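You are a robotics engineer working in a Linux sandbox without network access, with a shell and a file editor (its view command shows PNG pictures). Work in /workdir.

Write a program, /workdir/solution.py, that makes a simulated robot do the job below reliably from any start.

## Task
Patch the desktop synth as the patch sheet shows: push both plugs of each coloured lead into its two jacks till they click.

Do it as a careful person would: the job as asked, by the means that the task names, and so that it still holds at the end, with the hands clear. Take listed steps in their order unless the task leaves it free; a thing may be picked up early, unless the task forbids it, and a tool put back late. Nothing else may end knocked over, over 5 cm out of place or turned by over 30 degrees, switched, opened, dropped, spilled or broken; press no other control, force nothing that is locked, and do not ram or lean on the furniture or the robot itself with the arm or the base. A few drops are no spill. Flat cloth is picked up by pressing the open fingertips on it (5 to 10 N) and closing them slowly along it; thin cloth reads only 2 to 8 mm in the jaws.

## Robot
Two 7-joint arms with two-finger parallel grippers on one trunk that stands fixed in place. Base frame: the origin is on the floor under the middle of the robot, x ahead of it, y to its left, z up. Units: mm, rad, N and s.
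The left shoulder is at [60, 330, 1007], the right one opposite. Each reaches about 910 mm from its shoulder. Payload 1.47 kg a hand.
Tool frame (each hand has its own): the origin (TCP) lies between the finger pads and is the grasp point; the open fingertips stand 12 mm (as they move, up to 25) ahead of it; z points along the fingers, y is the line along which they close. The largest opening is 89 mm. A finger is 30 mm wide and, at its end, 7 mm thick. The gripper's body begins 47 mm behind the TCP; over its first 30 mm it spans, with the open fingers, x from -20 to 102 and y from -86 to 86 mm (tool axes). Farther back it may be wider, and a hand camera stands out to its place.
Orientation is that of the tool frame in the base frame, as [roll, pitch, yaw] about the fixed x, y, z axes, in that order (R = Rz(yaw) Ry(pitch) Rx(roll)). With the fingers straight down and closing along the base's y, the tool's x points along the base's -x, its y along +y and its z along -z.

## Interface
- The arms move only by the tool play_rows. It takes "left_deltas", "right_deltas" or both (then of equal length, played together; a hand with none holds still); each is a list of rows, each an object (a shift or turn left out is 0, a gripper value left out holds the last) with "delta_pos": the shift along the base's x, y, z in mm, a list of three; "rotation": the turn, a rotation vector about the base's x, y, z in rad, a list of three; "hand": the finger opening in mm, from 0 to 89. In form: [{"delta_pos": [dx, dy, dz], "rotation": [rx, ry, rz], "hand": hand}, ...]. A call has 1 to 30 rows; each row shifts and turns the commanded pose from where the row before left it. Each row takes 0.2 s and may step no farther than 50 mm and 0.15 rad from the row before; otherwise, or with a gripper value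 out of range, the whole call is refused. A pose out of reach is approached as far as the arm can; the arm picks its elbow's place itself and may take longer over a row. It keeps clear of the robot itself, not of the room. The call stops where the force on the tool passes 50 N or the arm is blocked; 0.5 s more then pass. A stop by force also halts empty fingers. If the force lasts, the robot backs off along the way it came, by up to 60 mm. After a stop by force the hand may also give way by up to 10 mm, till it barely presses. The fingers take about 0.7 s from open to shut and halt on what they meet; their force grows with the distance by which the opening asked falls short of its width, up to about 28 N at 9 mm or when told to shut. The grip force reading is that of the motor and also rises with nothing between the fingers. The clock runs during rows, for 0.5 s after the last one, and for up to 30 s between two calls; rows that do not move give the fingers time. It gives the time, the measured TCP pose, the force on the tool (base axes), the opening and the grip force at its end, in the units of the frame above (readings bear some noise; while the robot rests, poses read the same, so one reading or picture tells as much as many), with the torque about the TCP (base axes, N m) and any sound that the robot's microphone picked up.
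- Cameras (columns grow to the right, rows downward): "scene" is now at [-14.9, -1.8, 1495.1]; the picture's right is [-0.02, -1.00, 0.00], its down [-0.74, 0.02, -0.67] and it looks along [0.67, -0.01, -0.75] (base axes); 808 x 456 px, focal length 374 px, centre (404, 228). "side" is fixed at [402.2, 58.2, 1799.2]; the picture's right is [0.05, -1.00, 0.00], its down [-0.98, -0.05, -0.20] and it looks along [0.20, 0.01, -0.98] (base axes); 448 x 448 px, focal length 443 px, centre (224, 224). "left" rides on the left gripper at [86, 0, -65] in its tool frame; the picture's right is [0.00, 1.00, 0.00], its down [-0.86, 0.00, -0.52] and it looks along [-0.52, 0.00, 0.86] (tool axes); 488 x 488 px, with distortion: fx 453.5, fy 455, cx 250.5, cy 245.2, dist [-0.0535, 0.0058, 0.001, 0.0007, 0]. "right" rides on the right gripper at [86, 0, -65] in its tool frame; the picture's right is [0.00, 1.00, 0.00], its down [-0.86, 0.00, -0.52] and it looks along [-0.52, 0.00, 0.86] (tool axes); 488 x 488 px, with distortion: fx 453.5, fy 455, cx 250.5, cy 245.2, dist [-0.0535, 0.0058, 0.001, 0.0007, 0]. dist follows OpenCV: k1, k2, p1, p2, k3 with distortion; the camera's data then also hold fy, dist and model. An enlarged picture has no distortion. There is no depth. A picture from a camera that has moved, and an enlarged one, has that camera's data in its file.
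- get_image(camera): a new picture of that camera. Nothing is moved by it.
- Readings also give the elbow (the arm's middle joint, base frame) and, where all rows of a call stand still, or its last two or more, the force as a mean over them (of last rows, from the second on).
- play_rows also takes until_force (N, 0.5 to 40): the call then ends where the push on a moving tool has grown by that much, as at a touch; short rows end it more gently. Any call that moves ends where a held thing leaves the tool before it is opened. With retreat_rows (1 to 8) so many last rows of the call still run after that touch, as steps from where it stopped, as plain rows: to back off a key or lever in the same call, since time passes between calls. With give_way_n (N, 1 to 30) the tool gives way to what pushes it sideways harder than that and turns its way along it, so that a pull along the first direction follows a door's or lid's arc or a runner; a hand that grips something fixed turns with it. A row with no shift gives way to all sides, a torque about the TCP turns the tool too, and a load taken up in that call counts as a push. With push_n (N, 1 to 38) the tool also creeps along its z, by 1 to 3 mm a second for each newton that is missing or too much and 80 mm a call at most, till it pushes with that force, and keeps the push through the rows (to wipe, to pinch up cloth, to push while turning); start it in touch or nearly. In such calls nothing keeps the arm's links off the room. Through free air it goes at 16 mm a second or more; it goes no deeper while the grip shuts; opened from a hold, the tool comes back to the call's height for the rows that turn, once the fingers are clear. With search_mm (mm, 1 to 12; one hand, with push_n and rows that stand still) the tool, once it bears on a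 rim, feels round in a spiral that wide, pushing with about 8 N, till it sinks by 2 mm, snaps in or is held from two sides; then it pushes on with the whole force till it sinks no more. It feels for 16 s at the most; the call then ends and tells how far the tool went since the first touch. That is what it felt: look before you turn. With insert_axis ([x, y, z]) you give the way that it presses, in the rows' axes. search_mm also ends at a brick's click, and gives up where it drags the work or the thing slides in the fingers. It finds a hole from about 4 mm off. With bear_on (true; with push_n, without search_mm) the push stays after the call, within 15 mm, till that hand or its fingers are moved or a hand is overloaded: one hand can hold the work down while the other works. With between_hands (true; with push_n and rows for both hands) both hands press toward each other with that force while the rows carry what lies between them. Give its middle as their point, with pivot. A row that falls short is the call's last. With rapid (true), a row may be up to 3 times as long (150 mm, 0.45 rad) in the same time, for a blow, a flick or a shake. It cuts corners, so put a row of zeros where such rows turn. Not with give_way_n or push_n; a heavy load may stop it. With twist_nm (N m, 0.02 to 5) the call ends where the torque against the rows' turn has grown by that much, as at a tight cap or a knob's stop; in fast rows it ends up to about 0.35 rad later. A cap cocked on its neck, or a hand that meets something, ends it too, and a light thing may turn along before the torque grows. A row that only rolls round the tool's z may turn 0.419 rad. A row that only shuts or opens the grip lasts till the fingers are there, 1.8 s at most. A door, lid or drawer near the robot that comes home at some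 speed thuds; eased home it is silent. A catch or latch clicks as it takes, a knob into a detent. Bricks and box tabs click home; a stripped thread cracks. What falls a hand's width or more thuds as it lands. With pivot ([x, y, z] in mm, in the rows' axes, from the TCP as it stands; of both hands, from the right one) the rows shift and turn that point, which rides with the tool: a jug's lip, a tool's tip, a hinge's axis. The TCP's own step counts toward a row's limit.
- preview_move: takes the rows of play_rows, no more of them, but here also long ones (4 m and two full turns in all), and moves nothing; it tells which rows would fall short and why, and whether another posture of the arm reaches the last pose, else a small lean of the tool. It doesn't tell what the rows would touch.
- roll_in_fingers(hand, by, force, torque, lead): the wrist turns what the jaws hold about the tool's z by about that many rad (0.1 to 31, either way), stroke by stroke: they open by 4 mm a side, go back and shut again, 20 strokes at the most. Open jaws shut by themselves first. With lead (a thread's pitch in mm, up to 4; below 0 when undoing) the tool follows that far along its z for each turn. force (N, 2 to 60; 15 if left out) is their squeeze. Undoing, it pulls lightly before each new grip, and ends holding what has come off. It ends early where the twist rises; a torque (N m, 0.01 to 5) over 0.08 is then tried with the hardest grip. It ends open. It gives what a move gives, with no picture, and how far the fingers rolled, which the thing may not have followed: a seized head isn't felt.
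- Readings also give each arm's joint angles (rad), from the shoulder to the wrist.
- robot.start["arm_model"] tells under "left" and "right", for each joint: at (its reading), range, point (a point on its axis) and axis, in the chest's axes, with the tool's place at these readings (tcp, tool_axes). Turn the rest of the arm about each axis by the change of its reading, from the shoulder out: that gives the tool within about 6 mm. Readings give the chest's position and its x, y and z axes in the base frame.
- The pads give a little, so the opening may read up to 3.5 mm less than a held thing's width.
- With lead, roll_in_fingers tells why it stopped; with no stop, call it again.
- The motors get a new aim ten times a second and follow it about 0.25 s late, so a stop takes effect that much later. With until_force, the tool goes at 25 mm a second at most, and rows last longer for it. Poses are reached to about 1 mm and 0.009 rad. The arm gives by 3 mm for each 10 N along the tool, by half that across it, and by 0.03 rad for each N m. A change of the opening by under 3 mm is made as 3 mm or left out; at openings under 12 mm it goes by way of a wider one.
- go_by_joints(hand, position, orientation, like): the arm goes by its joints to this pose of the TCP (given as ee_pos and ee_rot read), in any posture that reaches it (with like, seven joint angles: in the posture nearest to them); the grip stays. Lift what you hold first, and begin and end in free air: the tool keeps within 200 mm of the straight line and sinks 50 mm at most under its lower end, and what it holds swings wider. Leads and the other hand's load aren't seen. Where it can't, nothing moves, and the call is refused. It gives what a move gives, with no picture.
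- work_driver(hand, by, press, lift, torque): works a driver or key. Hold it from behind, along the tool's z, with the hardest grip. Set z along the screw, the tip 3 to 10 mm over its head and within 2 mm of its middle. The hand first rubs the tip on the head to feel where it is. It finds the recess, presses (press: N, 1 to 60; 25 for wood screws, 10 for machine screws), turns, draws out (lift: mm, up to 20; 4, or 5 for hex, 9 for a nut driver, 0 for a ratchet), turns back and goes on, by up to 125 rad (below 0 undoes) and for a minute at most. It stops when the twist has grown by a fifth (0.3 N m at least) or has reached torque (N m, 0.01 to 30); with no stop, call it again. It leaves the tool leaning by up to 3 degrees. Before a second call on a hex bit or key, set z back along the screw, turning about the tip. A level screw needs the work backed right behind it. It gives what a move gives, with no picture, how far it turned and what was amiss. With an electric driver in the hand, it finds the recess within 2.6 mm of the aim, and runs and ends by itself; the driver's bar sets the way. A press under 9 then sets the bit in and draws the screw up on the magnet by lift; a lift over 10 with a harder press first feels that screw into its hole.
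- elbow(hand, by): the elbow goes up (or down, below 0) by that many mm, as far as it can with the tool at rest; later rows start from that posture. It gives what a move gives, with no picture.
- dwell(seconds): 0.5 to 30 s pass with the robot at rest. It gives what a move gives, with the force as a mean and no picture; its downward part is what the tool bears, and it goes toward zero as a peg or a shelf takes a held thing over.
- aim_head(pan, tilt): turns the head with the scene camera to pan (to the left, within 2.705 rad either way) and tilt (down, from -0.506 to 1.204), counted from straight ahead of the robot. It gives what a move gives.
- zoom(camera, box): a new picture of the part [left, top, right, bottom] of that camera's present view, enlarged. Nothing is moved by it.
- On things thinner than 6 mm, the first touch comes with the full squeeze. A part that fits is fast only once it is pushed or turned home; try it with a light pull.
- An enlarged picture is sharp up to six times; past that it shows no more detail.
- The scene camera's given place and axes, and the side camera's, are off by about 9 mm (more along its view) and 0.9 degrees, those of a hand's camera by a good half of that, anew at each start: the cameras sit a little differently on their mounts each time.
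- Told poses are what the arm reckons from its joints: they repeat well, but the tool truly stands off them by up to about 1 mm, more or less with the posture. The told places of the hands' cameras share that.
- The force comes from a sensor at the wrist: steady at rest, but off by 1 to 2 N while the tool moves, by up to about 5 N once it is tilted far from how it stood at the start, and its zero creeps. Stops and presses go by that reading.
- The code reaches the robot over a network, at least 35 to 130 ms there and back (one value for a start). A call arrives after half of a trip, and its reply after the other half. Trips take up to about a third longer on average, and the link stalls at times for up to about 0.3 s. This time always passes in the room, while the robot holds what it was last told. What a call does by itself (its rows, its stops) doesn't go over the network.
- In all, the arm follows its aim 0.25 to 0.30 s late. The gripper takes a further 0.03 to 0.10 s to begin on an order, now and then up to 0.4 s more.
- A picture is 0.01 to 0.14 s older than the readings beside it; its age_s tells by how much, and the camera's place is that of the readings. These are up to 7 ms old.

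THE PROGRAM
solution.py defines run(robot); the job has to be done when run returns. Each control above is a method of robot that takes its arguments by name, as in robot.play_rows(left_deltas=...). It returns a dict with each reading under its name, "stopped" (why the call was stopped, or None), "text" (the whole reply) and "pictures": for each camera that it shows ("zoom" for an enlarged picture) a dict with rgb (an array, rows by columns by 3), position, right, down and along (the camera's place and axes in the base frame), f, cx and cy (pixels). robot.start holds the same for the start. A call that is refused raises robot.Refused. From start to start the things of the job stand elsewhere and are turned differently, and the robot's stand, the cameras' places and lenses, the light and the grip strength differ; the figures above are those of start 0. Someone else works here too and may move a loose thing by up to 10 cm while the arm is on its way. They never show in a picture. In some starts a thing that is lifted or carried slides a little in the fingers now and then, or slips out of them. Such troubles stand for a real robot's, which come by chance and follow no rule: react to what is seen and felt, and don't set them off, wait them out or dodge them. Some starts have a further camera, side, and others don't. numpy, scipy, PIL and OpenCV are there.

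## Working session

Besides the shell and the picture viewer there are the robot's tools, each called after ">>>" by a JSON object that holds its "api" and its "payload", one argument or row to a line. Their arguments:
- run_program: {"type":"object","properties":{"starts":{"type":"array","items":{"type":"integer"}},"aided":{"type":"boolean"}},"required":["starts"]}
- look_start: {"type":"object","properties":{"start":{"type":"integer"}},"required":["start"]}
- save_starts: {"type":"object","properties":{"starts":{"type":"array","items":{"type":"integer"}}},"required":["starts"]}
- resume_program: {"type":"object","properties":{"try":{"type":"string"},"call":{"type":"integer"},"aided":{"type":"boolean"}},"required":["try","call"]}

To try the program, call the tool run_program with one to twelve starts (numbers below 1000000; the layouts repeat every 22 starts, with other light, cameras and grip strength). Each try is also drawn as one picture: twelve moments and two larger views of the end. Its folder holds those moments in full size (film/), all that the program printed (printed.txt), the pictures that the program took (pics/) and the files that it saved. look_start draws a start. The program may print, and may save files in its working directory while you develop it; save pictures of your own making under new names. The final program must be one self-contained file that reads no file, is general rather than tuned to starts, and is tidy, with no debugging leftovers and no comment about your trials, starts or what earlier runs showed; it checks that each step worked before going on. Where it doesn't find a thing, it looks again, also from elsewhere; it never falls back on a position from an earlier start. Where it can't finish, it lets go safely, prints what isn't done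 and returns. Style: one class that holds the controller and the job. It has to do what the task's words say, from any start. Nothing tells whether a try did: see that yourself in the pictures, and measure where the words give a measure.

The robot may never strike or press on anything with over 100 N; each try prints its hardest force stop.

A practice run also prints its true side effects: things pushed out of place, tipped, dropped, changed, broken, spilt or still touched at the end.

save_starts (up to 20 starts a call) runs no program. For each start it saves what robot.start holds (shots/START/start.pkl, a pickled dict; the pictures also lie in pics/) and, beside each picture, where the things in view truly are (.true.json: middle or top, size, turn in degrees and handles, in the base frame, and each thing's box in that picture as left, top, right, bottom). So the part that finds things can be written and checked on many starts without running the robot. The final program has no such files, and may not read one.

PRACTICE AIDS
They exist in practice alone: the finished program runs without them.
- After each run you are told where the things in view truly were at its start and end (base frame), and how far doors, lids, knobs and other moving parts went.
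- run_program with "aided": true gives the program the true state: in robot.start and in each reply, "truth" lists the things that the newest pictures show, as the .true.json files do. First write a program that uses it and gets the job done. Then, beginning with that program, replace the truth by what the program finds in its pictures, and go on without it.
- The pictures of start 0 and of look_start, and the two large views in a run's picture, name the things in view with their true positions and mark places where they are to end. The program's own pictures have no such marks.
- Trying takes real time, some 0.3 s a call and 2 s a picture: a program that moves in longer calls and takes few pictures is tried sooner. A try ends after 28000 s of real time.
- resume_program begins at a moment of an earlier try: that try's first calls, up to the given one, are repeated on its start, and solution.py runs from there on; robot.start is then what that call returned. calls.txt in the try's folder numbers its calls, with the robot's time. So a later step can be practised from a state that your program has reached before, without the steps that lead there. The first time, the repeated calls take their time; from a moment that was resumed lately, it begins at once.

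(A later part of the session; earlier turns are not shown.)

```bash
cd /workdir && sed -n 150,310p src/f_act.py && cat src/g_job.py src/y_dbg.py src/z_run.py; cat s.sh z.sh pr.py dev.py ed.py; ls runs
```

```text
    def lay(self, colour, side, jack):
        """Puts the held plug down in front of the synth, where it can be taken for the jack."""
        for _, plug in self.rests(colour):
            position, rotation = self.holding(self.held, plug.shoulder, plug.axis, UP)
            position = position + UP * max(0, self.table + 1 - (position + self.hull @ rotation.T)[:, 2].min())
            if (self.room(position + UP * 6, rotation) > 4 and self.can_take(self.hand, Grasp(position, rotation, UP, None, None))
                    and any(self.plan_insertion(hand, [plug], jack) for hand in HANDS)):
                break
        else:
            raise Setback("there is no place to put the plug down")
        self.log("lay at", self.local(plug.shoulder), plug.axis)  #dbg
        shoulder = position + rotation @ self.held.shoulder
        tethered = self.anchor(colour) is not None
        if tethered:
            waypoints = self.lifted(side, self.table + 85) + [(self.place(self.local(shoulder) * [1, 0, 0] + [0, -100, 35]), 1.0)]
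        else:
            right = synth_axes(self.synth[3])[:, 0]
            behind = shoulder - right * np.sign(plug.axis @ right) * 130
            waypoints = self.round_synth(side) + [(behind + UP * 215, 1.0), (behind + UP * 150, 1.0), (shoulder + UP * 45, 1.0)]
        self.carry(waypoints + [(shoulder + UP * 12, 1.0)], rotation, gently=tethered)
        if not self.shift(-UP * 15, step=2.5, until_force=3):
            self.shift(UP * 1.2)
        self.let_go(UP * 50)
        self.loose[colour] = [plug]

    # ---- plugging in ----

    def height(self):
        """How far the held plug's shoulder stands above the panel."""
        return self.held_plug().shoulder[2] - self.synth[2]

    def enter(self, jack, bearing, offset, rest):
        """Dabs the pin where the hole is likeliest, until it drops in; near the hole it sinks a little."""
        position, rotation = self.upright(self.held, jack, 0, bearing)
        ahead, aside = np.meshgrid(np.arange(-14, 14.1, 0.5), np.arange(-6, 6.1, 0.5))
        spots = offset + ahead[..., None] * heading(bearing) + aside[..., None] * heading(bearing + np.pi / 2)
        belief = np.exp(-(ahead / 2) ** 2 - (aside / 1.4) ** 2) + 0.03 * np.exp(-(ahead / 8) ** 2 - (aside / 3.2) ** 2)
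        flats, above = [], 37
        for _ in range(30):
            chance = belief * np.exp(-np.var(flats, 0) * len(flats) / 0.5) if flats else belief
            spot = spots[np.unravel_index(cv2.GaussianBlur(chance, (0, 0), 1.5).argmax(), chance.shape)]
            self.move(position + spot + UP * above, rotation, step=8)
            self.move(position + spot + UP * 19, step=2, until_force=3.5)
            height = self.height()
            self.log("peck", (spot - offset) @ heading(bearing), (spot - offset) @ heading(bearing + np.pi / 2), height, self.force() - rest)  #dbg
            if 22 < height < 27:
                self.press(21, rest, most=7)
            if not self.holds():
                raise Setback("the plug slipped out of the fingers")
            if self.height() < 22:
                return
            above = max(height, PIN) + 4
            self.shift(UP * (above - self.height()), step=8)
            distance = np.linalg.norm(spots - spot, axis=-1)
            belief = belief * np.clip(distance - 0.8, 0.02, 1)
            flats.append(min(height, PIN + 0.5) + np.clip(3.6 - distance, 0, 2.5))
        raise Setback("the pin did not find the hole")

    def press(self, lowest, rest, most=40):
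        """Pushes the held plug straight down, at most to this height of its shoulder; True once it has clicked.

        The hand yields to side loads, since they would jam the pin and shift the synth. Rest is the force without load.
        """
        upright = self.aim[self.hand][1]
        clicked = False
        for _ in range(45):
            load, height = self.force() - rest, self.height()
            if clicked or height < lowest or load[2] > most or not self.holds():
                break
            position, rotation = self.aim[self.hand]
            step = np.append(np.clip(load[:2] * 0.3, -2, 2), -np.clip(height - lowest, 1.5, 3))
            lean = turn_between(self.pose(self.hand)[1], upright)
            going = self.play([(position + step, turn(lean * 0.5) @ rotation)], step=5)
            self.log("press", self.height(), self.force() - rest, self.width(), self.heard)  #dbg
            clicked = "snap" in self.heard or "click" in self.heard
            if not going:
                break
        self.move(*self.pose(self.hand), step=6)
        return clicked

    def lowest(self):
        """The least height of the held plug's shoulder at which the hand is clear, straight down from here."""
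        position, rotation = self.pose(self.hand)
        height = self.height()
        drops = np.arange(0, height + 3.1, 0.5)
        clear = [self.room(position - UP * drop, rotation) > -0.5 for drop in drops] + [False]
        return height - drops[max(clear.index(False) - 1, 0)]

    def pushing(self, shoulder, bearings, slant):
        """A grasp high on an upright plug's barrel, with which it can be pushed home from this place."""
        drop = UP * (shoulder[2] - self.synth[2] + 2.5)
        for bearing, slant, gap in itertools.product(bearings, (min(slant, 60), 50, 42, 35, 28, 70), (6, 9)):
            grasp = self.grasp(Plug(shoulder, -UP), -heading(bearing), slant, gap, 17)
            if self.room(grasp.position - drop, grasp.rotation) > 1 and self.reaches(self.hand, grasp.position - drop, grasp.rotation):
                self.log("pushing", slant, gap)  #dbg
                return grasp
        raise Setback("there is no room to push the plug home")

    def push_home(self, grasp):
        """Grips the plug that stands in its jack and pushes it down; True once it has clicked."""
        self.move(grasp.position, grasp.rotation, step=8)
        rest = self.force()
        self.grip(0)
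        self.held = grasp.held
        return self.holds() and self.press(self.lowest(), rest)

    def leave(self):
        """Lets go of the plug that stands in its jack and backs out along the fingers."""
        self.let_go(UP * 15 - self.aim[self.hand][1][:, 2] * 70)

    def insert(self, colour, jack, bearing):
        """Sets the held plug into the jack below it and pushes until it clicks."""
        view = self.picture()
        self.in_hand(view, colour)  #dbg
        numbers, places = self.find_jacks(view, self.synth, span=4.0)
        offsets = [place - self.place(JACKS[k]) for k, place in zip(numbers, places) if k not in self.seated]
        offset = np.median(offsets + [np.zeros(3)], 0)
        self.log("hover", numbers, offset @ synth_axes(self.synth[3]))  #dbg
        rest = self.force()
        self.enter(jack, bearing, offset, rest)
        lowest = self.lowest()
        clicked = self.press(lowest if lowest < -1 else max(lowest + 1.5, 11), rest)
        try:
            if not clicked:
                grasp = self.pushing(self.held_plug().shoulder, [bearing], np.degrees(np.arccos(self.held.axis[2])))
                self.grip(20)
                clicked = self.push_home(grasp)
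        finally:
            self.leave()
        if not clicked:
            self.loose[colour] = [Plug(self.place(JACKS[jack]) + UP * 5, -UP)]
            raise Setback("the plug did not click")
        self.seated.add(jack)

    def finish(self, plug, jack):
        """Pushes home a plug that stands in its jack."""
        height = plug.shoulder[2] - self.synth[2]
        bearings = self.bearing(self.hand, jack) + np.radians([0, -20, 20, -45, 45])
        grasp = self.pushing(plug.shoulder, bearings, 60)
        self.travel(grasp.position - grasp.rotation[:, 2] * 60, grasp.rotation, opening=AJAR)
        clicked = self.push_home(grasp)
        self.leave()
        if not clicked and height > 1.2:
            raise Setback("the plug did not click")
        self.seated.add(jack)

    def in_hand(self, view, colour):  #dbg
        position, rotation = self.pose(self.hand)  #dbg
        expected = self.held_plug()  #dbg
        def prior(plug):  #dbg
            shift, lean = (plug.shoulder - expected.shoulder) @ rotation, (plug.axis - expected.axis) @ rotation  #dbg
            return np.append(shift * [0.5, 1, 0.5], lean * [12, 60, 12])  #dbg
        score, plug = self.fit_plug([view], colour, expected, prior)  #dbg
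        self.log("in hand", score, (plug.shoulder - expected.shoulder) @ rotation, (plug.axis - expected.axis) @ rotation)  #dbg
  #dbg
    # ---- the job ----

    def places(self, colour):
        """Where to look for a loose plug of this colour, the likeliest place first."""
        known = self.loose.get(colour, [])
        places = [np.mean([plug.shoulder - plug.axis * BARREL / 2 for plug in known], 0)] if known else []
        if self.anchor(colour) is not None:
            u = JACKS[self.anchor(colour)][0]
            spots = [(u, -85, -30), (u, 30, 10), (u - 110, -70, -30), (u + 110, -70, -30), (u - 110, 50, 0), (u + 110, 50, 0)]
        else:
            height = RADIUS - SYNTH_HEIGHT
            spots = [(u, -125, height) for u in (0, -150, 150, -300, 300)]
            spots += [(u, v, height) for u in (-300, 300) for v in (20, 130)] + [(-90, 30, 10), (90, 30, 10)]
        return places + [self.place(spot) for spot in spots]

    def hand_for(self, colour, jack, place):
        """The arm that suits a plug near this place and its jack best."""
        def cost(hand):
            plan = self.plan_insertion(hand, self.loose.get(colour, []), jack)
            far = [np.linalg.norm((point - self.shoulder(hand))[:2]) for point in (place, self.place(JACKS[jack]))]
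            return max(far[0], far[1] - 130) + (-200 if plan else 0) - 40 * (hand == self.hand)
        return min(HANDS, key=cost)

    def search(self, colour, jack):
        """The loose plugs of this colour and the views that show them."""
        for number, place in enumerate(self.places(colour)):
            self.use(self.hand_for(colour, jack, place))
            if number == 0:
                self.follow_synth()
            plugs, views = self.observe(colour, place)
            if plugs:
                self.loose[colour] = plugs
                self.widen(plugs)
                return plugs, views
        self.loose[colour] = []
        raise Setback("no loose plug was found")

    def choose(self, colour, jack, plugs, views):
        """Picks the arm and the grasp: (plug, grasp, views, whether the grasp suits the jack)."""
        other = HANDS[1 - HANDS.index(self.hand)]
        direct = self.plan_insertion(self.hand, plugs, jack, views)
        plan = direct
        if not direct and not self.plan_insertion(other, plugs, jack, views):
            plan = self.plan_shift(self.hand, plugs, views)
        if not plan:
            self.use(other)
            plugs, views = self.observe(colour, plugs[0].shoulder)
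            direct = self.plan_insertion(self.hand, plugs, jack, views)
            plan = direct or self.plan_shift(self.hand, plugs, views)
        if not plan:
            raise Setback("the plug lies where the fingers cannot take it")
        cost, plug, grasp = plan
        self.log("plan", self.hand, "direct" if direct else "shift", cost, self.local(plug.shoulder), grasp.side, grasp.held.shoulder, np.degrees(np.arccos(grasp.held.axis[2])), grasp.opening, self.twists(plugs, grasp, jack))  #dbg
        return plug, grasp, views, direct is not None

    def connect(self, colour, jack):
        """One go at getting a plug of this colour into the jack, or to where the next go can."""
        plugs, views = self.search(colour, jack)
        for plug in plugs:
            u, v, w = self.local(plug.shoulder) - JACKS[jack]
            if np.hypot(u, v) < 4 and w < PIN - 4 and plug.axis[2] < -0.95:
                return self.finish(plug, jack)
        plug, grasp, views, direct = self.choose(colour, jack, plugs, views)
        self.take(colour, plug, grasp, views)
        self.loose[colour] = []
        insertion = self.insertion(self.hand, self.held, jack) if direct else None
        if insertion is None:
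            return self.lay(colour, grasp.side, jack)
        self.bring(colour, jack, grasp.side, insertion[1])
        self.insert(colour, jack, insertion[1])

    def recover(self, colour, jack):
        """Frees the hand after a setback: a plug that it still holds is put down."""
        if self.held is None:
            return
        for _ in range(2):
            try:
                if self.holds():
                    return self.lay(colour, UP, jack)
            except Setback as setback:
                self.log("SETBACK in recover", setback)  #dbg
        self.let_go(UP * 15 - self.aim[self.hand][1][:, 2] * 50)

    def prepare(self):
        """Finds the synth, reads the sheet and finds the leads; the colours in the order to take them."""
        for hand in HANDS:
            position, rotation = self.parking(hand)
            self.swing(hand, position, rotation, self.posture(hand, position, rotation))
        self.find_synth()
        self.find_patch()
        self.use(self.nearer_hand(self.synth[:3]))
        self.use(None)
        return self.survey()

    def patch_lead(self, colour):
        for jack in self.patch[colour]:
            for _ in range(5):
                if jack not in self.seated and (jack < 8 or self.anchor(colour) is not None):
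                    self.log("==== ", colour, jack)  #dbg
                    try:
                        self.connect(colour, jack)
                    except Setback as setback:
                        self.log("SETBACK", colour, jack, setback)  #dbg
                        self.head_picture(self.place([(u, v, 0) for u in (-300, 300) for v in (-200, 200)]))  #dbg
                        self.recover(colour, jack)

    def work(self):
        order = self.prepare()
        for colour in order:
            self.patch_lead(colour)
        self.use(None)
        self.head_picture(self.place([(u, v, 0) for u in (-300, 300) for v in (-200, 200)]))  #dbg

    def run(self):
        try:
            self.work()
        except Setback as setback:
            print(f"Stopped: {setback}.")
        missing = [f"{colour} ({'front' if jack < 8 else 'back'} row)"
                   for colour, jacks in self.patch.items() for jack in jacks if jack not in self.seated]
        print("Not plugged in: " + ", ".join(missing) if missing else "All leads are patched.")

    def log(self, *items):  #dbg
        np.set_printoptions(precision=2, suppress=True, linewidth=200)  #dbg
        with open("log.txt", "a") as f:  #dbg
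            print("%7.1f #%d" % (self.state["time_s"], CALLS[0]), *[round(float(i), 2) if isinstance(i, (float, np.floating)) else i for i in items], file=f)  #dbg
  #dbg
    def trace(self, hand, goal, rows, options):  #dbg
        notes = [l[:170] for l in self.state["text"].splitlines() if not l.startswith(("time_s", "left_", "right_", "chest", "head pan", "stopped in row", "stops so far", "left joints", "right joints"))]  #dbg
        odd = notes or (self.state["stopped"] and "until_force" not in options)  #dbg
        self.log("  NOTE" if odd else "   .", hand[0], rows, options, "off", self.pose(hand)[0] - goal, "F", self.state[hand + "_wrist_force"], "q", self.joints(hand), (self.state["stopped"] or "")[:90], notes)  #dbg
  #dbg

def run(robot):
    robot = Counted(robot)  #dbg
    Patcher(robot).run()
CALLS = [0]  #dbg
class Counted:  #dbg
    def __init__(self, robot): self.r, self.start, self.Refused = robot, robot.start, robot.Refused  #dbg
    def __getattr__(self, name):  #dbg
        def call(**k):  #dbg
            CALLS[0] += 1  #dbg
            return getattr(self.r, name)(**k)  #dbg
        return call  #dbg
#!/bin/bash
# condensed log of a try
grep -v '   \.' $1/log.txt | grep -v " jacks \| survey \| press \| carry room\| close \| touch \|heard: snap\| patch " | sed 's/array//g; s/  */ /g' | cut -c1-${2:-170}
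#!/bin/bash
# montage of the last zoom of each given try
f=""; for d in "$@"; do f="$f $(ls $d/pics/*_zoom.png | sort -V | tail -1)"; done
python3 /workdir/mont.py /workdir/v/a.png ${COLS:-2} ${SC:-0.9} $f
import sys,re
for d in sys.argv[1:]:
    out=[];cur=None
    for l in open(d+'/log.txt'):
        if '====' in l:
            cur=dict(n=''.join(l.split()[3:5]),hump=0,end=0,h=None,r=0); out.append(cur)
        elif ' pushing ' in l: cur['r']+=1
        elif ' press ' in l:
            v=re.sub(r'[\[\]]',' ',l.split(' press ')[1]).split(); h,f=float(v[0]),float(v[3])
            k='hump' if h>5.5 else 'end'; cur[k]=max(cur[k],f)
            if 'snap' in l: cur['h']=h
    print(d[-7:],' '.join(f"{c['n'][:2]}{re.sub('[a-z]','',c['n'])}:{c['hump']:.0f}/{c['end']:.0f}{'' if c['h'] is not None else '!'}" for c in out if c['hump']+c['end']>0))
import pickle,time,sys,glob,json
from PIL import Image
import geo
exec(''.join(open('/workdir/src/'+f).read() for f in sorted(__import__('os').listdir('/workdir/src')) if f.endswith('.py')))
np.set_printoptions(precision=2,suppress=True,linewidth=170)
P=Patcher.__new__(Patcher)
def lv(f,mount=None):
    v=P.develop(geo.load(f)); return v if mount is None else P.remounted(v,mount)
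def draw(v,plugs,g=0.6):
    im=np.ascontiguousarray((255*(np.asarray(v['rgb'])/255.)**g).astype(np.uint8))
    for pl in plugs:
        for q in project(v,P.outline(v['eye'],pl)[0])[0]: cv2.circle(im,tuple(np.rint(q).astype(int).tolist()),1,(255,255,255),-1)
        cv2.circle(im,tuple(np.rint(project(v,pl.shoulder+30*pl.axis)[0]).astype(int).tolist()),2,(255,0,0),-1)
    return im
def sub(f,a,b):
    s=open('/workdir/src/'+f).read()
    assert s.count(a)==1,(f,a,s.count(a))
    open('/workdir/src/'+f,'w').write(s.replace(a,b))
def between(f,a,b,new):
    s=open('/workdir/src/'+f).read()
    i=s.index(a); j=s.index(b,i) if b else len(s)
    open('/workdir/src/'+f,'w').write(s[:i]+new+s[j:])
003_start0
004_start0
005_start0
006_start0
007_start0
008_start0
009_start0
010_start0
010_start10
010_start14
010_start21
010_start6
010_start9
011_start0
012_start0
013_start0
013_start1
013_start14
013_start2
013_start3
013_start9
```

```bash
cd /workdir && python3 pr.py runs/013_start*; ./s.sh runs/013_start2 190 | grep -v "follow\|hover\|in hand\|NOTE" | tail -70
```

```text
_start0 gr5:8/8 gr12:16/14 ye1:14/15 ye10:17/15 pu7:10/10 pu13:22/15 pi6:18/17 pi15:14/10 re2:9/9 re8:11/13 bl3:10/10 bl14:17/16 or0:10/9 or9:20/22
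_start1 gr5:22/15 gr12:16/16 pu7:17/15 pu13:14/12 ye1:15/11 ye10:20/25 or0:11/12 or9:24/16 re2:15/13 re8:26/24 bl3:14/14 bl14:19/16 pi6:11/9 pi15:18/18
start14 pu7:24/18! pu7:0/17 pu13:12/12 ye1:18/12 ye10:11/10 gr5:9/18 gr12:14/29 re2:17/13 re8:18/13 pi6:18/16 pi15:10/21 bl3:12/9 bl14:20/36! bl14:0/33! bl14:0/36!
_start2 ye1:19/16 ye10:25/22 gr5:17/13 gr12:14/16 pu7:17/29! pu7:0/34 pu13:21/16 bl3:10/10 bl14:16/15 re2:12/12 re8:10/9 pi6:15/9 pi15:16/38 or0:23/17!
_start3 pu7:18/15 pu13:10/9 gr5:15/11 gr12:12/18 re2:21/15 re8:12/10 bl3:20/16 bl14:17/14 ye1:21/15 ye10:35/34! or0:17/17 or9:14/11 pi6:22/42! pi6:0/36! pi6:0/36! pi6:0/35!
_start9 ye1:18/13 ye10:32/20! ye10:0/17 pu7:8/10 pu13:16/11 pi6:22/11 pi15:10/0! pi15:22/18 bl3:13/11! bl3:43/0! bl14:13/8 re2:10/11 re8:14/16
 466.4 #336 peck 0.0 0.0 19.16 [0.5 0.8 0.4]
 477.5 #348 ==== blue 14
 487.6 #355 found blue [(1.0, ([-20.6, -0.5, 0.3]), ([ 0.03, -0. , -1. ])), (0.96, ([-80.5, -66.1, -36.8]), ([-0.68, 0.17, -0.71]))]
 487.6 #355 plan left direct 1.34 [-80.48 -66.09 -36.77] [-0.73 -0.08 0.68] [-9.55 -0. 29.94] 50.0 24.0 False
 496.5 #361 grip 14.0 [-9.9 0. 29.48] -50.11 23.0
 515.3 #365 peck 0.0 0.0 18.94 [ 0.8 -0.3 -0.1]
 525.4 #377 pushing 50.11 6
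 539.7 #392 ==== red 2
 553.6 #401 found red [(1.0, ([225.7, -15.1, -52.6]), ([-0.98, 0.21, -0. ])), (1.0, ([267.9, -27.7, -52.8]), ([-0.98, 0.22, -0. ])), (0.64, ([248.2, -27.6, 11.2]), ([-0.98, 0.19, -0.04]))]
 553.6 #401 plan right direct 0.34 [267.93 -27.65 -52.76] [-0. 0. 1.] [-18.88 0. 25.98] 79.0 24.0 False
 562.5 #407 grip 14.0 [-19.08 -0. 24.73] -78.89 26.0
 576.4 #412 peck 0.0 0.0 20.58 [-0.9 -0.5 2.7]
 589.7 #424 ==== red 8
 602.4 #432 found red [(1.0, ([-52. , -73.7, -36. ]), ([-0.53, -0.42, -0.74])), (0.99, ([-62.8, -0.8, 0.9]), ([ 0. , -0.01, -1. ]))]
 602.4 #432 plan left direct 0.26 [-52.01 -73.72 -36.03] [-0.72 -0.24 0.65] [-10.03 0. 34.86] 42.0 24.0 False
 611.6 #438 grip 14.0 [-10.66 0. 35.13] -42.46 16.5
 627.9 #442 peck 0.0 0.0 19.26 [-0.4 0. 1.2]
 639.2 #454 ==== pink 6
 640.7 #456 REFUSED [ 0.58 0.23 -0.41 2.19 -0.78 0.01 0.92] [-0.59 -0.36 -0. 2.03 -0. 1.47 -0. ]
 657.2 #465 found pink [(0.98, ([357.5, -19.2, -50.2]), ([-1. , 0.08, -0. ])), (0.78, ([307.6, -7.7, -16.5]), ([-0.72, 0.19, 0.67]))]
 657.2 #465 plan right shift 0.0 [307.64 -7.71 -16.54] [ 0.65 -0.17 0.75] [-7.78 0. 10.17] 130.0 24.0 False
 663.1 #468 via parking 9.11
 670.1 #472 SETBACK pink 6 the plug is no longer where it was
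 670.1 #474 ==== pink 6
 685.9 #486 found pink [(0.97, ([314.4, -12.5, -49.8]), ([-1. , 0.08, 0. ])), (0.87, ([307.5, -8.9, -1.3]), ([-0.46, 0.16, 0.87]))]
 685.9 #486 plan right direct 3.0 [314.43 -12.51 -49.84] [ 0. -0. 1.] [-19.55 -0. 22.55] 79.0 24.0 True
 700.8 #496 grip 14.0 [-18.97 -0. 25.08] -78.99 26.0
 716.2 #501 peck 0.0 0.0 20.65 [0.3 0. 0.6]
 727.1 #513 ==== pink 15
 736.8 #521 found pink [(1.0, ([104.7, -1. , 1. ]), ([-0.03, -0. , -1. ])), (0.95, ([128.9, -66.6, -34.2]), ([-0.72, 0.06, -0.69]))]
 736.8 #521 plan right direct 0.98 [128.87 -66.61 -34.22] [-0.69 0.05 0.72] [-7.62 -0. 32.23] 50.0 24.0 False
 745.7 #527 grip 14.0 [-7.7 0. 31.97] -50.03 18.5
 761.3 #531 peck 0.0 0.0 28.88 [ 0. -0.1 0.1]
 764.5 #534 peck 1.5 -0.0 30.12 [-0.3 -0.2 0.2]
 767.7 #537 peck -1.5 0.0 28.38 [ 0.2 -0.3 0. ]
 771.6 #540 peck -1.5 -1.5 19.94 [0.1 0.1 2.4]
 780.9 #551 pushing 50.03 6
 800.8 #572 ==== orange 0
 814.0 #581 found orange [(0.81, ([-185.1, -11.4, -35.1]), ([-0.99, 0.03, 0.16])), (0.74, ([-189.5, 117.4, 19.8]), ([-0.47, 0.04, 0.88]))]
 828.6 #588 found orange [(0.81, ([-186.7, -34.4, -2. ]), ([-0.99, -0.11, 0. ])), (0.63, ([-187.5, 101.3, 1.3]), ([0.99, 0.1 , 0.11]))]
 828.6 #588 plan right shift 1.72 [-186.72 -34.38 -2.03] [0. 0. 1.] [-3.95 0. 20.22] 115.0 24.0 False
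 837.4 #595 SETBACK orange 0 the fingers met something above the plug
 837.4 #597 ==== orange 0
 850.3 #605 found orange [(0.81, ([-186.9, 135.3, -4.1]), ([ 0.99, 0.06, -0.12]))]
 850.3 #605 plan left shift 4.18 [-186.9 135.31 -4.11] [0.1 0.27 0.96] [-58.46 0. 40.54] 75.0 16.0 False
 858.7 #608 SETBACK orange 0 the plug is no longer where it was
 858.7 #610 ==== orange 0
 874.5 #620 found orange [(0.64, ([-187.1, 96.8, 3.2]), ([0.98, 0.08, 0.19])), (0.6, ([-188.5, 135.5, -32.5]), ([0.97, 0.17, 0.18]))]
 879.1 #623 found orange []
 884.0 #626 found orange [(0.61, ([-185.7, 130.5, -0.3]), ([ 0.09, -0.25, 0.97]))]
 894.0 #631 found orange []
 903.2 #635 found orange [(0.61, ([-187.4, -9.5, 5.4]), ([0.64, 0.11, 0.76]))]
 904.6 #637 found orange []
 909.7 #639 found orange [(0.64, ([-186.8, -29.3, -1.8]), ([-0.99, -0.07, -0.1 ]))]
 916.2 #643 found orange []
 918.7 #645 found orange []
 923.8 #648 found orange []
 927.9 #652 found orange [(0.95, ([-338.8, -71.2, -51.9]), ([-1. , 0.03, 0. ]))]
 939.0 #659 found orange [(0.99, ([-338.8, -70.7, -50.9]), ([-1. , 0.03, 0. ])), (0.97, ([-382.4, -66. , -51.3]), ([-1. , 0.02, 0. ]))]
 939.0 #659 SETBACK orange 0 the plug lies where the fingers cannot take it
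 939.0 #661 ==== orange 0
 952.6 #669 found orange [(1.0, ([-338.3, -71.4, -49.9]), ([-1. , 0.03, -0. ]))]
 965.5 #677 found orange [(0.99, ([-338.8, -70.7, -50.7]), ([-1. , 0.02, 0. ])), (0.98, ([-382.3, -66. , -50.8]), ([-1. , 0.02, 0. ]))]
 965.5 #677 SETBACK orange 0 the plug lies where the fingers cannot take it
 965.5 #679 ==== orange 0
 980.1 #687 found orange [(1.0, ([-338.3, -71.7, -49.6]), ([-1. , 0.03, -0. ])), (1.0, ([-382. , -67. , -50.5]), ([-1. , 0.02, -0. ]))]
 980.1 #687 plan left direct 3.0 [-338.28 -71.68 -49.56] [-0. 0. 1.] [-17.07 -0. 30.02] 65.0 24.0 True
 990.8 #694 grip 14.0 [-16.28 0. 32.35] -65.2 12.5
 1005.1 #699 peck 0.0 0.0 18.69 [0.3 0.5 0.2]
 1016.2 #712 pushing 60 6
```

```bash
cd /workdir && ./z.sh runs/013_start0 runs/013_start2 runs/013_start3 runs/013_start9 runs/013_start14 runs/013_start1; cat mont.py; ls runs/013_start2 runs/013_start2/pics | head -30
```

```text
import sys
from PIL import Image, ImageDraw
def mont(files,out,cols=3,scale=1.0):
    ims=[Image.open(f).convert('RGB') for f in files]
    ims=[m.resize((int(m.width*scale),int(m.height*scale)),Image.LANCZOS) for m in ims]
    w=max(m.width for m in ims); h=max(m.height for m in ims)
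    cols=min(cols,len(ims)); rows=(len(ims)+cols-1)//cols
    W=Image.new('RGB',(w*cols,h*rows)); d=ImageDraw.Draw(W)
    for i,(m,f) in enumerate(zip(ims,files)):
        W.paste(m,((i%cols)*w,(i//cols)*h)); d.text(((i%cols)*w+3,(i//cols)*h+3),f.split('/')[-1],fill=(255,255,0))
    W.save(out)
if __name__=='__main__':
    mont(sys.argv[4:],sys.argv[1],int(sys.argv[2]),float(sys.argv[3]))
runs/013_start2:
calls.txt
film
film.png
log.txt
pics
printed.txt
solution.py

runs/013_start2/pics:
000_left.json
000_left.png
000_right.json
000_right.png
000_scene.json
000_scene.png
000_side.json
000_side.png
004_scene.json
004_scene.png
005_scene.json
005_scene.png
006_zoom.json
006_zoom.png
007_scene.json
007_scene.png
008_zoom.json
008_zoom.png
010_left.json
010_left.png
```

View /workdir/v/a.png

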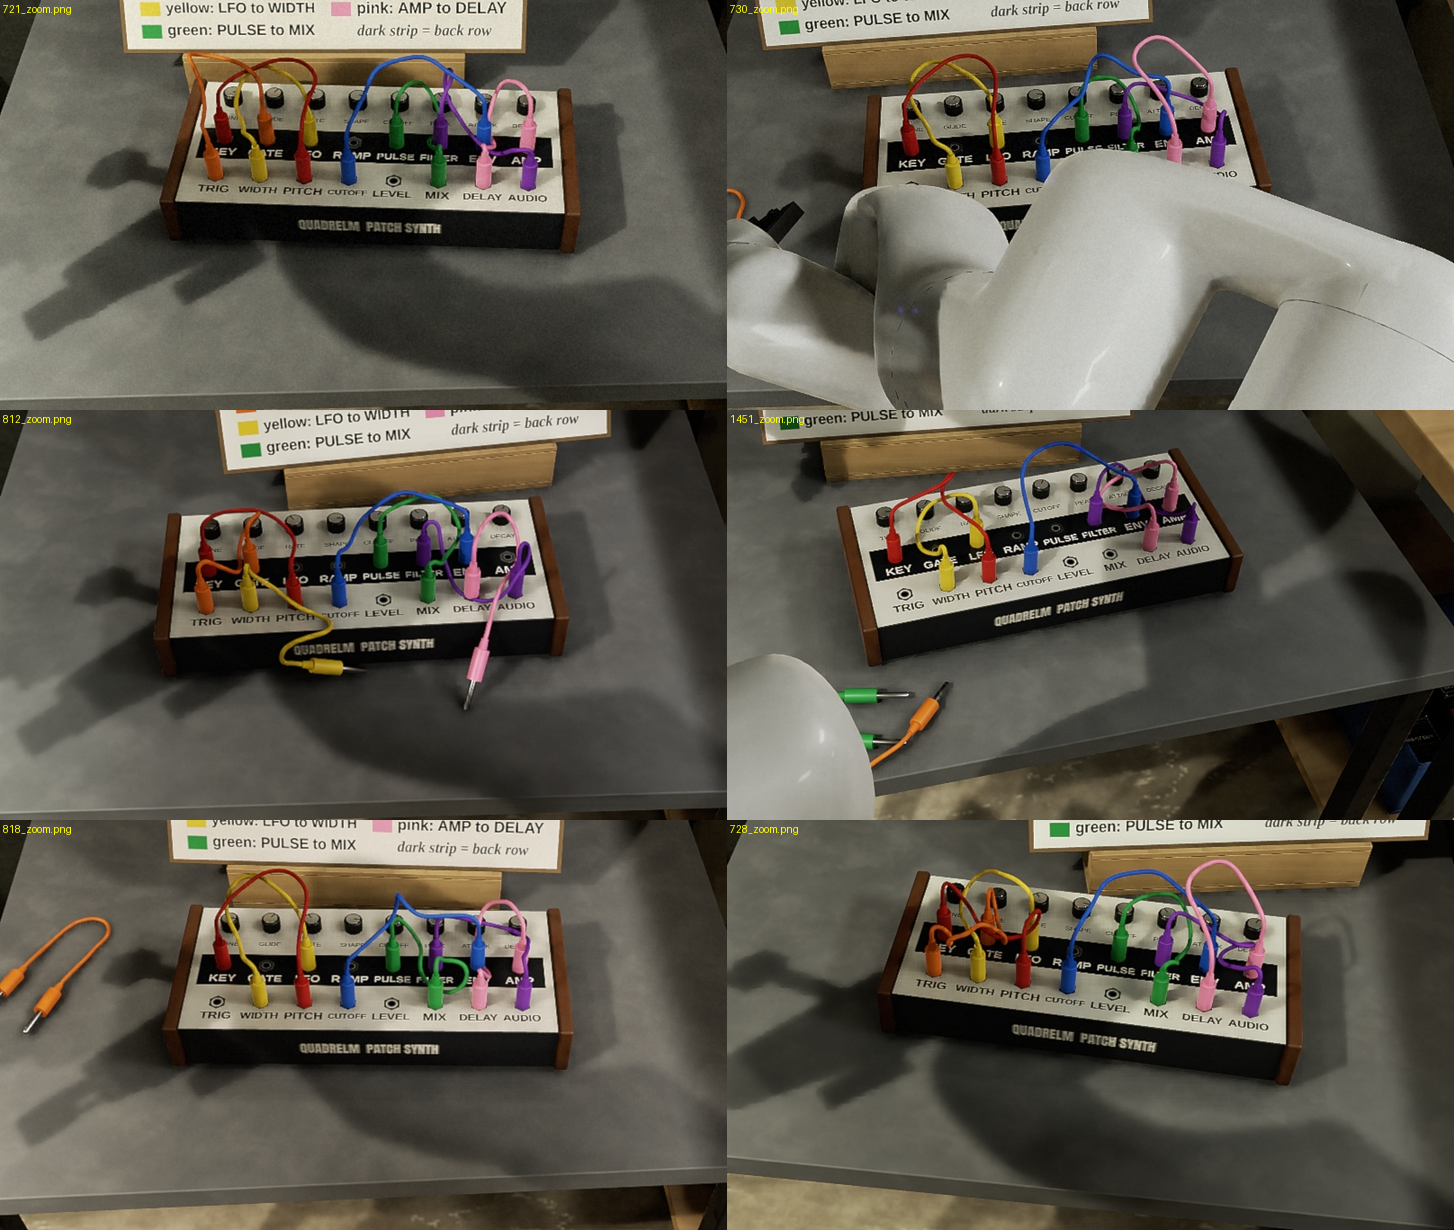

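```bash
cd /workdir && grep -n "" runs/013_start2/log.txt | sed -n '/==== *orange 0/,$p' | tail -45 | sed 's/array//g; s/  */ /g' | cut -c1-200; echo; grep -A70 "==== *pink 6" runs/013_start3/log.txt | grep "press\|pushing\|peck\|grip\|NOTE" | sed 's/array//g; s/  */ /g' | cut -c1-200 | head -40
```

```text
925: 980.1 #687 plan left direct 3.0 [-338.28 -71.68 -49.56] [-0. 0. 1.] [-17.07 -0. 30.02] 65.0 24.0 True
926: 983.7 #688 . l 0 joints off [0.46 0.68 0.25] F [0.5, -0.1, -0.9] q [-0.03 0.71 0.01 1.1 -0.03 1.77 -0.05] []
927: 985.5 #689 . l 6 {} off [ 0.16 0.08 -0.05] F [0.3, 0.1, -0.4] q [-0.03 0.81 0.01 1.31 -0.03 1.46 -0.04] []
928: 985.5 #690 close 0.95 0.85 [ 0.12 0.53 -1.48] [-0. -0. 0.]
929: 987.0 #691 . l 3 {} off [0.13 0.83 0.14] F [0.2, 0.0, -0.3] q [-0.03 0.86 0.01 1.32 -0.03 1.4 -0.05] []
930: 989.0 #692 . l 7 {'until_force': 3} off [0.23 0.63 4.84] F [0.2, 0.3, 0.1] q [-0.03 0.88 0.01 1.32 -0.03 1.38 -0.04] stopped in row 7 (left hand): the force on the tool changed by as much as was 
931: 989.8 #693 . l 1 {} off [ 0. 0.1 -0.4] F [0.1, 0.1, -0.7] q [-0.03 0.88 0.01 1.32 -0.03 1.38 -0.04] []
932: 989.8 #693 touch 2.64 [ 0.1 0.1 -0.7]
933: 990.8 #694 grip 14.0 [-16.28 0. 32.35] -65.2 12.5
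934: 990.8 #694 carry room 25.4 44
935: 997.8 #695 . l 45 {} off [-146.99 103.07 122.13] F [0.3, -0.1, -0.9] q [ 0.01 -0.47 0.15 2.86 -0.01 -0.11 0.1 ] []
936: 1001.4 #696 . l 45 {} off [ 0.41 -0.53 0.63] F [0.0, 0.3, -0.4] q [ 0.07 0.65 0.41 2.29 0.45 -1. -0.35] []
937: 1001.4 #697 in hand 0.76 [-0.72 -0.01 0.86] [-0. -0. -0.01]
938: 1001.4 #697 hover [0, 9] [-0.37 -0.03 0. ]
939: 1002.6 #698 . l 2 {} off [0.37 0.3 0.33] F [0.1, 0.2, -0.5] q [ 0.05 0.7 0.43 2.28 0.44 -1.04 -0.36] []
940: 1005.1 #699 . l 9 {'until_force': 3.5} off [ 0.77 0.2 -0.27] F [0.3, 0.8, -0.2] q [ 0.06 0.76 0.41 2.26 0.41 -1.07 -0.35] []
941: 1005.1 #699 peck 0.0 0.0 18.69 [0.3 0.5 0.2]
942: 1005.9 #700 . l 1 {} off [ 0.38 -0.05 1.93] F [-0.7, 0.9, 2.5] q [ 0.06 0.76 0.41 2.26 0.41 -1.08 -0.35] []
943: 1005.9 #700 press 17.98 [-0.7 0.6 2.9] 14.0 
944: 1006.8 #701 . l 1 {} off [0.99 0.07 3.63] F [-0.8, 1.0, 4.6] q [ 0.05 0.77 0.41 2.26 0.39 -1.09 -0.35] []
945: 1006.8 #701 press 16.79 [-0.8 0.7 5. ] 14.0 
946: 1007.6 #702 . l 1 {} off [ 0.93 -0.24 5.73] F [-0.5, 1.2, 7.2] q [ 0.06 0.78 0.41 2.25 0.39 -1.09 -0.35] []
947: 1007.6 #702 press 15.99 [-0.5 0.9 7.6] 14.0 
948: 1008.4 #703 . l 1 {} off [ 1.28 -0.31 3.73] F [0.5, 0.1, 5.1] q [ 0.05 0.79 0.41 2.25 0.38 -1.09 -0.34] []
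949: 1008.4 #703 press 10.81 [ 0.5 -0.2 5.5] 14.0 
950: 1009.2 #704 . l 1 {} off [ 1.33 -0.65 6.03] F [-0.6, 0.4, 7.7] q [ 0.06 0.79 0.4 2.25 0.39 -1.09 -0.35] []
951: 1009.2 #704 press 10.08 [-0.6 0.1 8.1] 14.0 
952: 1010.0 #705 . l 1 {} off [ 1.51 -0.78 8.63] F [-2.6, 1.1, 11.5] q [ 0.06 0.8 0.4 2.24 0.39 -1.1 -0.35] []
953: 1010.0 #705 press 9.84 [-2.6 0.8 11.9] 14.0 
954: 1011.0 #706 . l 1 {} off [ 2.29 -1.22 10.93] F [-2.3, 1.2, 14.4] q [ 0.06 0.8 0.4 2.24 0.38 -1.11 -0.34] []
955: 1011.0 #706 press 9.23 [-2.3 0.9 14.8] 14.0 
956: 1011.8 #707 . l 1 {} off [ 2.88 -1.49 13.33] F [-1.9, 1.5, 17.6] q [ 0.07 0.8 0.4 2.24 0.39 -1.11 -0.35] []
957: 1011.8 #707 press 8.61 [-1.9 1.2 18. ] 14.0 
958: 1012.6 #708 . l 1 {} off [ 3.45 -1.75 16.13] F [-2.7, 0.9, 20.1] q [ 0.07 0.8 0.4 2.24 0.39 -1.1 -0.34] []
959: 1012.6 #708 press 8.36 [-2.7 0.6 20.5] 14.0 
960: 1013.4 #709 . l 1 {} off [ 3.96 -1.83 17.63] F [-2.5, 0.9, 22.6] q [ 0.07 0.81 0.4 2.24 0.38 -1.11 -0.34] []
961: 1013.4 #709 press 6.95 [-2.5 0.6 23. ] 14.0 
962: 1014.2 #710 . l 1 {} off [ 3.11 -1.91 14.83] F [-0.1, 0.3, 16.8] q [ 0.07 0.82 0.39 2.24 0.38 -1.11 -0.34] []
963: 1014.2 #710 press 0.88 [-0.1 0. 17.2] 14.0 
964: 1015.0 #711 . l 1 {} off [ 3.24 -1.81 12.83] F [-1.4, 0.0, 16.5] q [ 0.07 0.83 0.39 2.24 0.37 -1.11 -0.34] []
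965: 1015.0 #711 press -4.25 [-1.4 -0.3 16.9] 14.0 
966: 1016.2 #712 . l 3 {} off [-0.1 0.2 -0.3] F [-0.1, 0.1, 0.3] q [ 0.07 0.82 0.39 2.24 0.37 -1.1 -0.34] []
967: 1016.2 #712 pushing 60 6
968: 1018.2 #714 . l 2 {} off [ 0.17 -0.04 -0.38] F [0.5, 0.2, 0.0] q [ 0.07 0.76 0.39 2.21 0.45 -0.95 -0.38] []
969: 1022.2 #717 . l 6 {} off [-0.38 0.33 -0.28] F [0.0, 0.0, -0.4] q [ 0.05 0.51 0.46 2.48 0.52 -0.96 -0.33] []

 902.5 #598 grip 13.9 [-19.01 0. 18.64] -90.11 26.0
 938.0 #619 grip 13.9 [-18.5 0. 25.36] -78.86 26.5
 951.0 #624 peck 0.0 0.0 19.34 [ 0. -0.7 1.2]
 951.9 #625 press 17.53 [-1.9 -1.4 5.2] 13.9 
 952.7 #626 press 16.65 [-0.2 -0.6 5.8] 13.9 
 953.6 #627 press 12.65 [-0.7 -0.9 6.1] 13.9 
 954.5 #628 press 11.53 [-1.3 -0.4 7.6] 13.9 
 955.3 #629 press 11.25 [-3.5 -1.2 11.6] 13.9 
 956.2 #630 press 10.6 [-4. -1.8 14.5] 13.9 
 957.1 #631 press 10.06 [-1.6 -0.6 16.7] 13.9 
 957.9 #632 press 9.42 [-3.9 -1.5 20.3] 13.9 
 958.8 #633 press 8.86 [-2.9 -0.5 22.4] 13.9 
 959.6 #634 press 2.58 [ 1.4 0.5 17.6] 13.9 
 960.5 #635 press 2.25 [-2.8 -1.7 22.9] 13.9 
 961.4 #636 press 1.45 [-2.6 -1.1 24.7] 13.9 
 962.2 #637 press -0.27 [-2.1 -1.5 26.1] 13.9 
 963.1 #638 press -0.41 [-2. -0.5 27.3] 13.9 
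 964.0 #639 press -0.61 [-0.6 -0.4 28. ] 13.9 
 964.8 #640 press -0.71 [-2.8 -1.1 31.3] 13.9 
 965.7 #641 press -0.71 [-1.6 -1. 32.2] 13.9 
 966.5 #642 press -0.81 [-2.4 -0.6 34.7] 13.9 
 967.4 #643 press -0.81 [-1.2 -0.6 35.7] 13.9 
 968.3 #644 press -0.87 [-3.2 -1.3 38.8] 13.9 
 969.1 #645 press -0.91 [-1.4 -0.4 39.2] 13.9 
 970.0 #646 press -0.97 [-1.3 -0.6 41.5] 13.9 
 972.1 #647 pushing 60 6
 1005.0 #677 pushing 60 6
 1013.8 #682 press 1.44 [-2.2 -1.6 4.6] 13.9 
 1014.6 #683 press 1.45 [-1.6 -1.9 8.1] 13.9 
 1015.5 #684 press 1.68 [-3.5 -1.5 11.9] 13.9 
 1016.4 #685 press 1.7 [-3.1 -1.7 15.3] 13.9 
 1017.2 #686 press 1.64 [-2.8 -0.8 18.6] 13.9 
 1018.1 #687 press 1.54 [-1.5 -0.7 22.1] 13.9 
 1019.0 #688 press 1.39 [-4.1 -1.8 25.9] 13.9 
 1019.8 #689 press 0.96 [-1.5 -0.7 28.1] 13.9 
 1020.7 #690 press 0.83 [-3. -1.3 30.7] 13.9 
 1021.5 #691 press 0.01 [-2.2 -1.1 33.3] 13.9 
 1022.4 #692 press -2.14 [ 0.2 0. 33.4] 13.9 
 1023.3 #693 press -2.46 [ 0.1 -0.3 35. ] 13.9 
 1024.1 #694 press -3.29 [-0.2 0.1 36.4] 13.9 
```

```bash
cd /workdir && grep -n "found pink\|SETBACK\|====" runs/013_start3/log.txt | tail -14 | cut -c1-150; grep -n "found blue\|SETBACK\|====" runs/013_start14/log.txt | grep -i "blue" | cut -c1-150; ls runs/013_start3/pics | grep png | sort -V | tail -32 | tr '\n' ' '; ls runs/013_start14/pics | grep png | sort -V | awk -F_ '$1>600 && $1<720' | tr '\n' ' '
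```

```text
792:  867.4 #577 ====  pink 6
801:  882.4 #587 found pink [(1.0, array([320.5,  48.1, -51.4]), array([-0.96,  0.27,  0.  ])), (0.95, array([362.2,  35. , -51.8]), array([-0.96,  0.
823:  917.1 #604 ====  pink 6
830:  927.9 #612 found pink [(1.0, array([  90.3, -111.4,  -51.3]), array([-0.46,  0.89,  0.  ]))]
927:  992.9 #668 SETBACK pink 6 the plug did not click
928:  992.9 #670 ====  pink 6
934: 1005.0 #677 found pink [(1.0, array([104.1, -78.2, -37.7]), array([-0.69,  0.23, -0.69])), (0.96, array([104.9,   0. ,   2.2]), array([-0.  ,  0.
967: 1028.9 #697 SETBACK pink 6 the plug did not click
968: 1028.9 #699 ====  pink 6
975: 1040.2 #707 found pink [(1.0, array([103.3, -76.7, -37.4]), array([-0.68,  0.24, -0.7 ])), (0.94, array([105.4,   0.3,   1.6]), array([ 0.01,  0.
1006: 1063.3 #726 SETBACK pink 6 the plug did not click
1007: 1063.3 #728 ====  pink 6
1014: 1074.8 #736 found pink [(1.0, array([101.3, -75.7, -37.5]), array([-0.66,  0.27, -0.7 ])), (0.95, array([105.1,   0.1,   2.1]), array([ 0.,  0.,
1045: 1097.4 #755 SETBACK pink 6 the plug did not click
659:  689.1 #473 ====  blue 3
669:  707.5 #484 found blue [(0.97, array([-253.,   66.,  -51.]), array([-0.97, -0.24, -0.  ])), (0.93, array([-222.9,   93.2,  -51.1]), array([-0.57,
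690:  736.8 #501 ====  blue 3
696:  746.7 #508 found blue [(1.0, array([  -6.9, -111.9,  -51.9]), array([-0.45, -0.89,  0.  ]))]
741:  784.7 #536 ====  blue 14
747:  795.5 #543 found blue [(0.99, array([-20.9,  -0.2,  -0.1]), array([ 0.  , -0.01, -1.  ])), (0.95, array([-43.2, -64.5, -37.3]), array([-0.65, -0
843:  869.8 #600 SETBACK blue 14 the plug did not click
844:  869.8 #602 ====  blue 14
853:  886.1 #612 found blue [(0.74, array([104.8,  50.1,   2. ]), array([ 0.  , -0.01, -1.  ]))]
880:  906.3 #629 SETBACK blue 14 the plug did not click
881:  906.3 #631 ====  blue 14
889:  918.8 #640 found blue [(0.9, array([104.7,  50.2,   0.6]), array([-0.01, -0.  , -1.  ]))]
586_left.png 588_left.png 592_left.png 597_left.png 631_right.png 633_right.png 636_right.png 643_right.png 658_right.png 660_right.png 662_right.png 665_right.png 672_right.png 720_scene.png 721_zoom.png 724_right.png 726_right.png 728_right.png 749_scene.png 750_zoom.png 754_right.png 756_right.png 758_right.png 778_scene.png 779_zoom.png 783_right.png 785_right.png 787_right.png 807_scene.png 808_zoom.png 811_scene.png 812_zoom.png 601_left.png 652_scene.png 653_zoom.png 658_right.png 660_right.png 663_right.png 681_scene.png 682_zoom.png 686_right.png 688_right.png 691_right.png 714_left.png 716_left.png 718_left.png 
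```

```bash
cd /workdir && P=runs/013_start3/pics; Q=runs/013_start14/pics; python3 mont.py v/a.png 3 1.0 $P/726_right.png $P/728_right.png $P/758_right.png $Q/660_right.png $Q/663_right.png $Q/691_right.png
```

```text
(no output)
```

View /workdir/v/a.png

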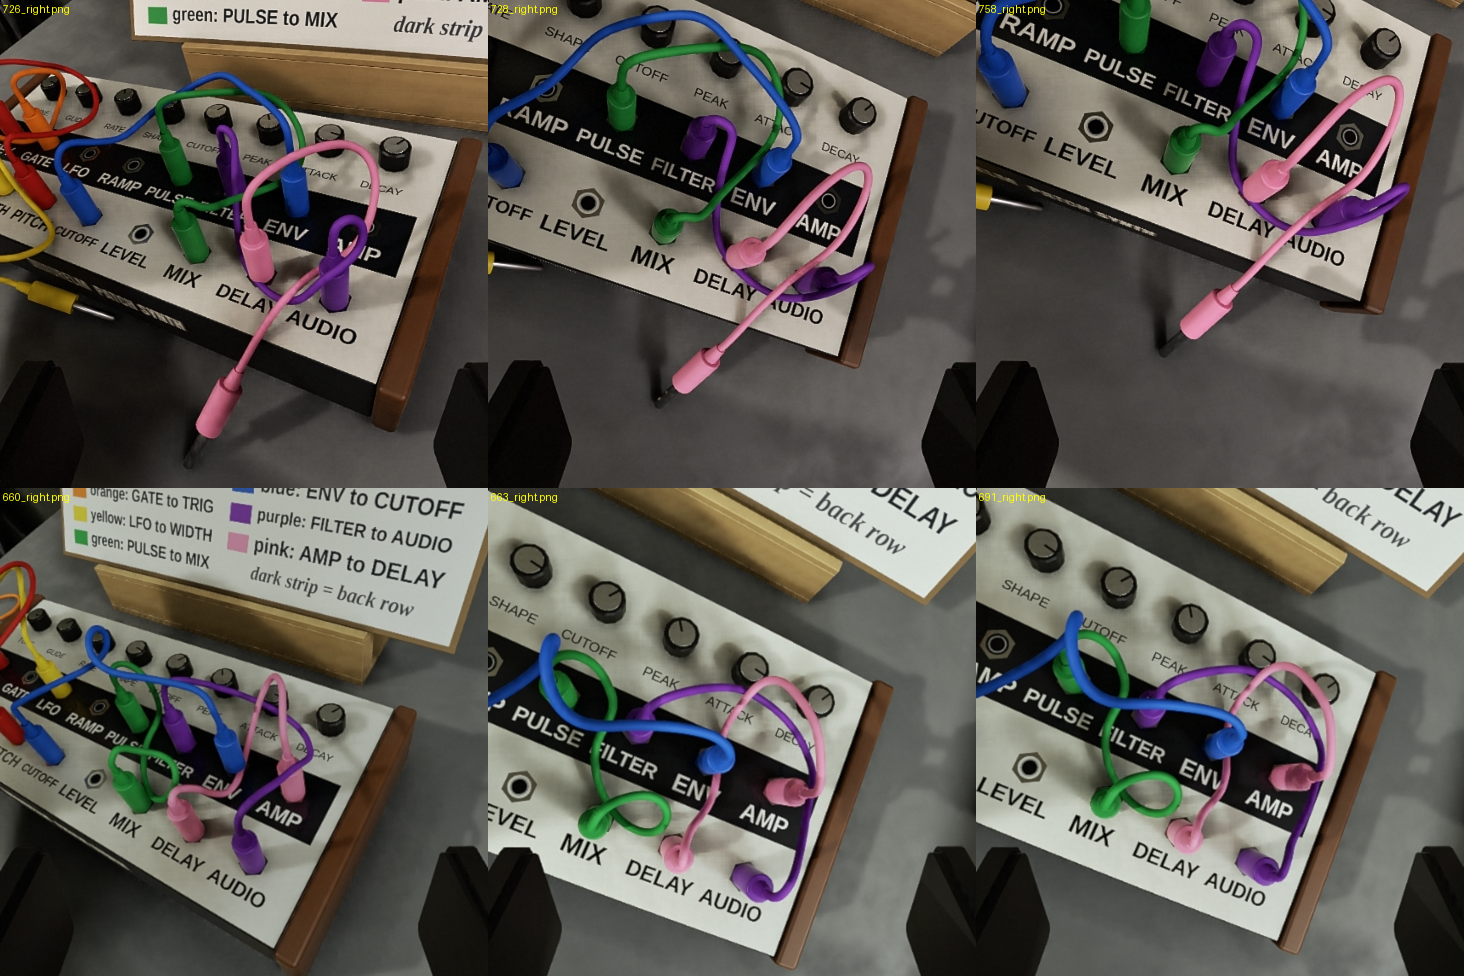

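```bash
cd /workdir && python3 -c "
from PIL import Image
P='runs/013_start3/pics/';Q='runs/013_start14/pics/'
L=[(P+'726_right.png',(200,210,340,350)),(P+'758_right.png',(220,130,360,270)),(P+'756_right.png',(190,200,340,350)),(Q+'660_right.png',(160,210,300,350)),(Q+'663_right.png',(160,210,300,350)),(Q+'688_right.png',(160,210,300,350))]
W=Image.new('RGB',(1440,960))
for i,(f,b) in enumerate(L): W.paste(Image.open(f).crop(b).resize((480,480),Image.BICUBIC),((i%3)*480,(i//3)*480))
W.save('v/a.png')"; grep -n "==== *purple 7" -A75 runs/013_start2/log.txt | grep "press\|pushing" | cut -c1-110 | tail -28
```

```text
321-  320.1 #225 press -2.6 [-2.4 -0.8 27.9] 14.0 
323-  320.9 #226 press -2.73 [-1.  -0.6 28.7] 14.0 
325-  322.5 #227 pushing 60 6
328-  328.0 #231 press -1.94 [0.7 0.6 3.2] 14.0 
330-  328.8 #232 press -1.94 [-2.1 -1.3  7.4] 14.0 
332-  329.6 #233 press -1.89 [-0.7 -0.4  7.5] 14.0 
334-  330.4 #234 press -1.97 [-2.1 -0.8 10.5] 14.0 
359-  351.1 #253 pushing 60 6
364-  358.6 #258 press 1.47 [-2.1 -3.1  4.5] 14.0 
366-  359.4 #259 press 1.53 [-4.  -2.9  9.1] 14.0 
368-  360.2 #260 press 1.51 [-3.7 -1.8 11.7] 14.0 
370-  361.0 #261 press 1.41 [-2.8 -2.1 14.8] 14.0 
372-  361.8 #262 press 1.03 [-2.5 -1.4 17.5] 14.0 
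374-  362.6 #263 press 0.76 [-2.6 -1.2 20.4] 14.0 
376-  363.4 #264 press -0.22 [-0.6 -1.1 23. ] 14.0 
378-  364.2 #265 press -0.3 [-3.  -2.  26.4] 14.0 
380-  365.0 #266 press -0.39 [-2.6 -2.1 28.6] 14.0 
382-  365.8 #267 press -0.49 [-1.9 -1.3 31.3] 14.0 
384-  366.6 #268 press -0.44 [-0.6 -1.  34.3] 14.0 
386-  367.4 #269 press -4.71 [-0.3 -0.1 32.6] 14.0 heard: snap
412-  406.1 #290 press 20.5 [-1.2  0.1  4.2] 13.6 
414-  406.9 #291 press 19.62 [-2.3 -0.7  7.6] 13.6 
416-  407.8 #292 press 18.89 [-1.2 -0.5  9. ] 13.6 
418-  408.6 #293 press 18.51 [-3.  -0.8 12.5] 13.6 
420-  409.4 #294 press 12.74 [-1.8 -0.4  8.9] 13.6 
422-  410.2 #295 press 12.36 [-0.4 -0.7  9.8] 13.6 
424-  411.0 #296 press 12.37 [-1.  -1.1 11.8] 13.6 
426-  411.8 #297 press 12.37 [-1.9 -0.3 14. ] 13.6 
```

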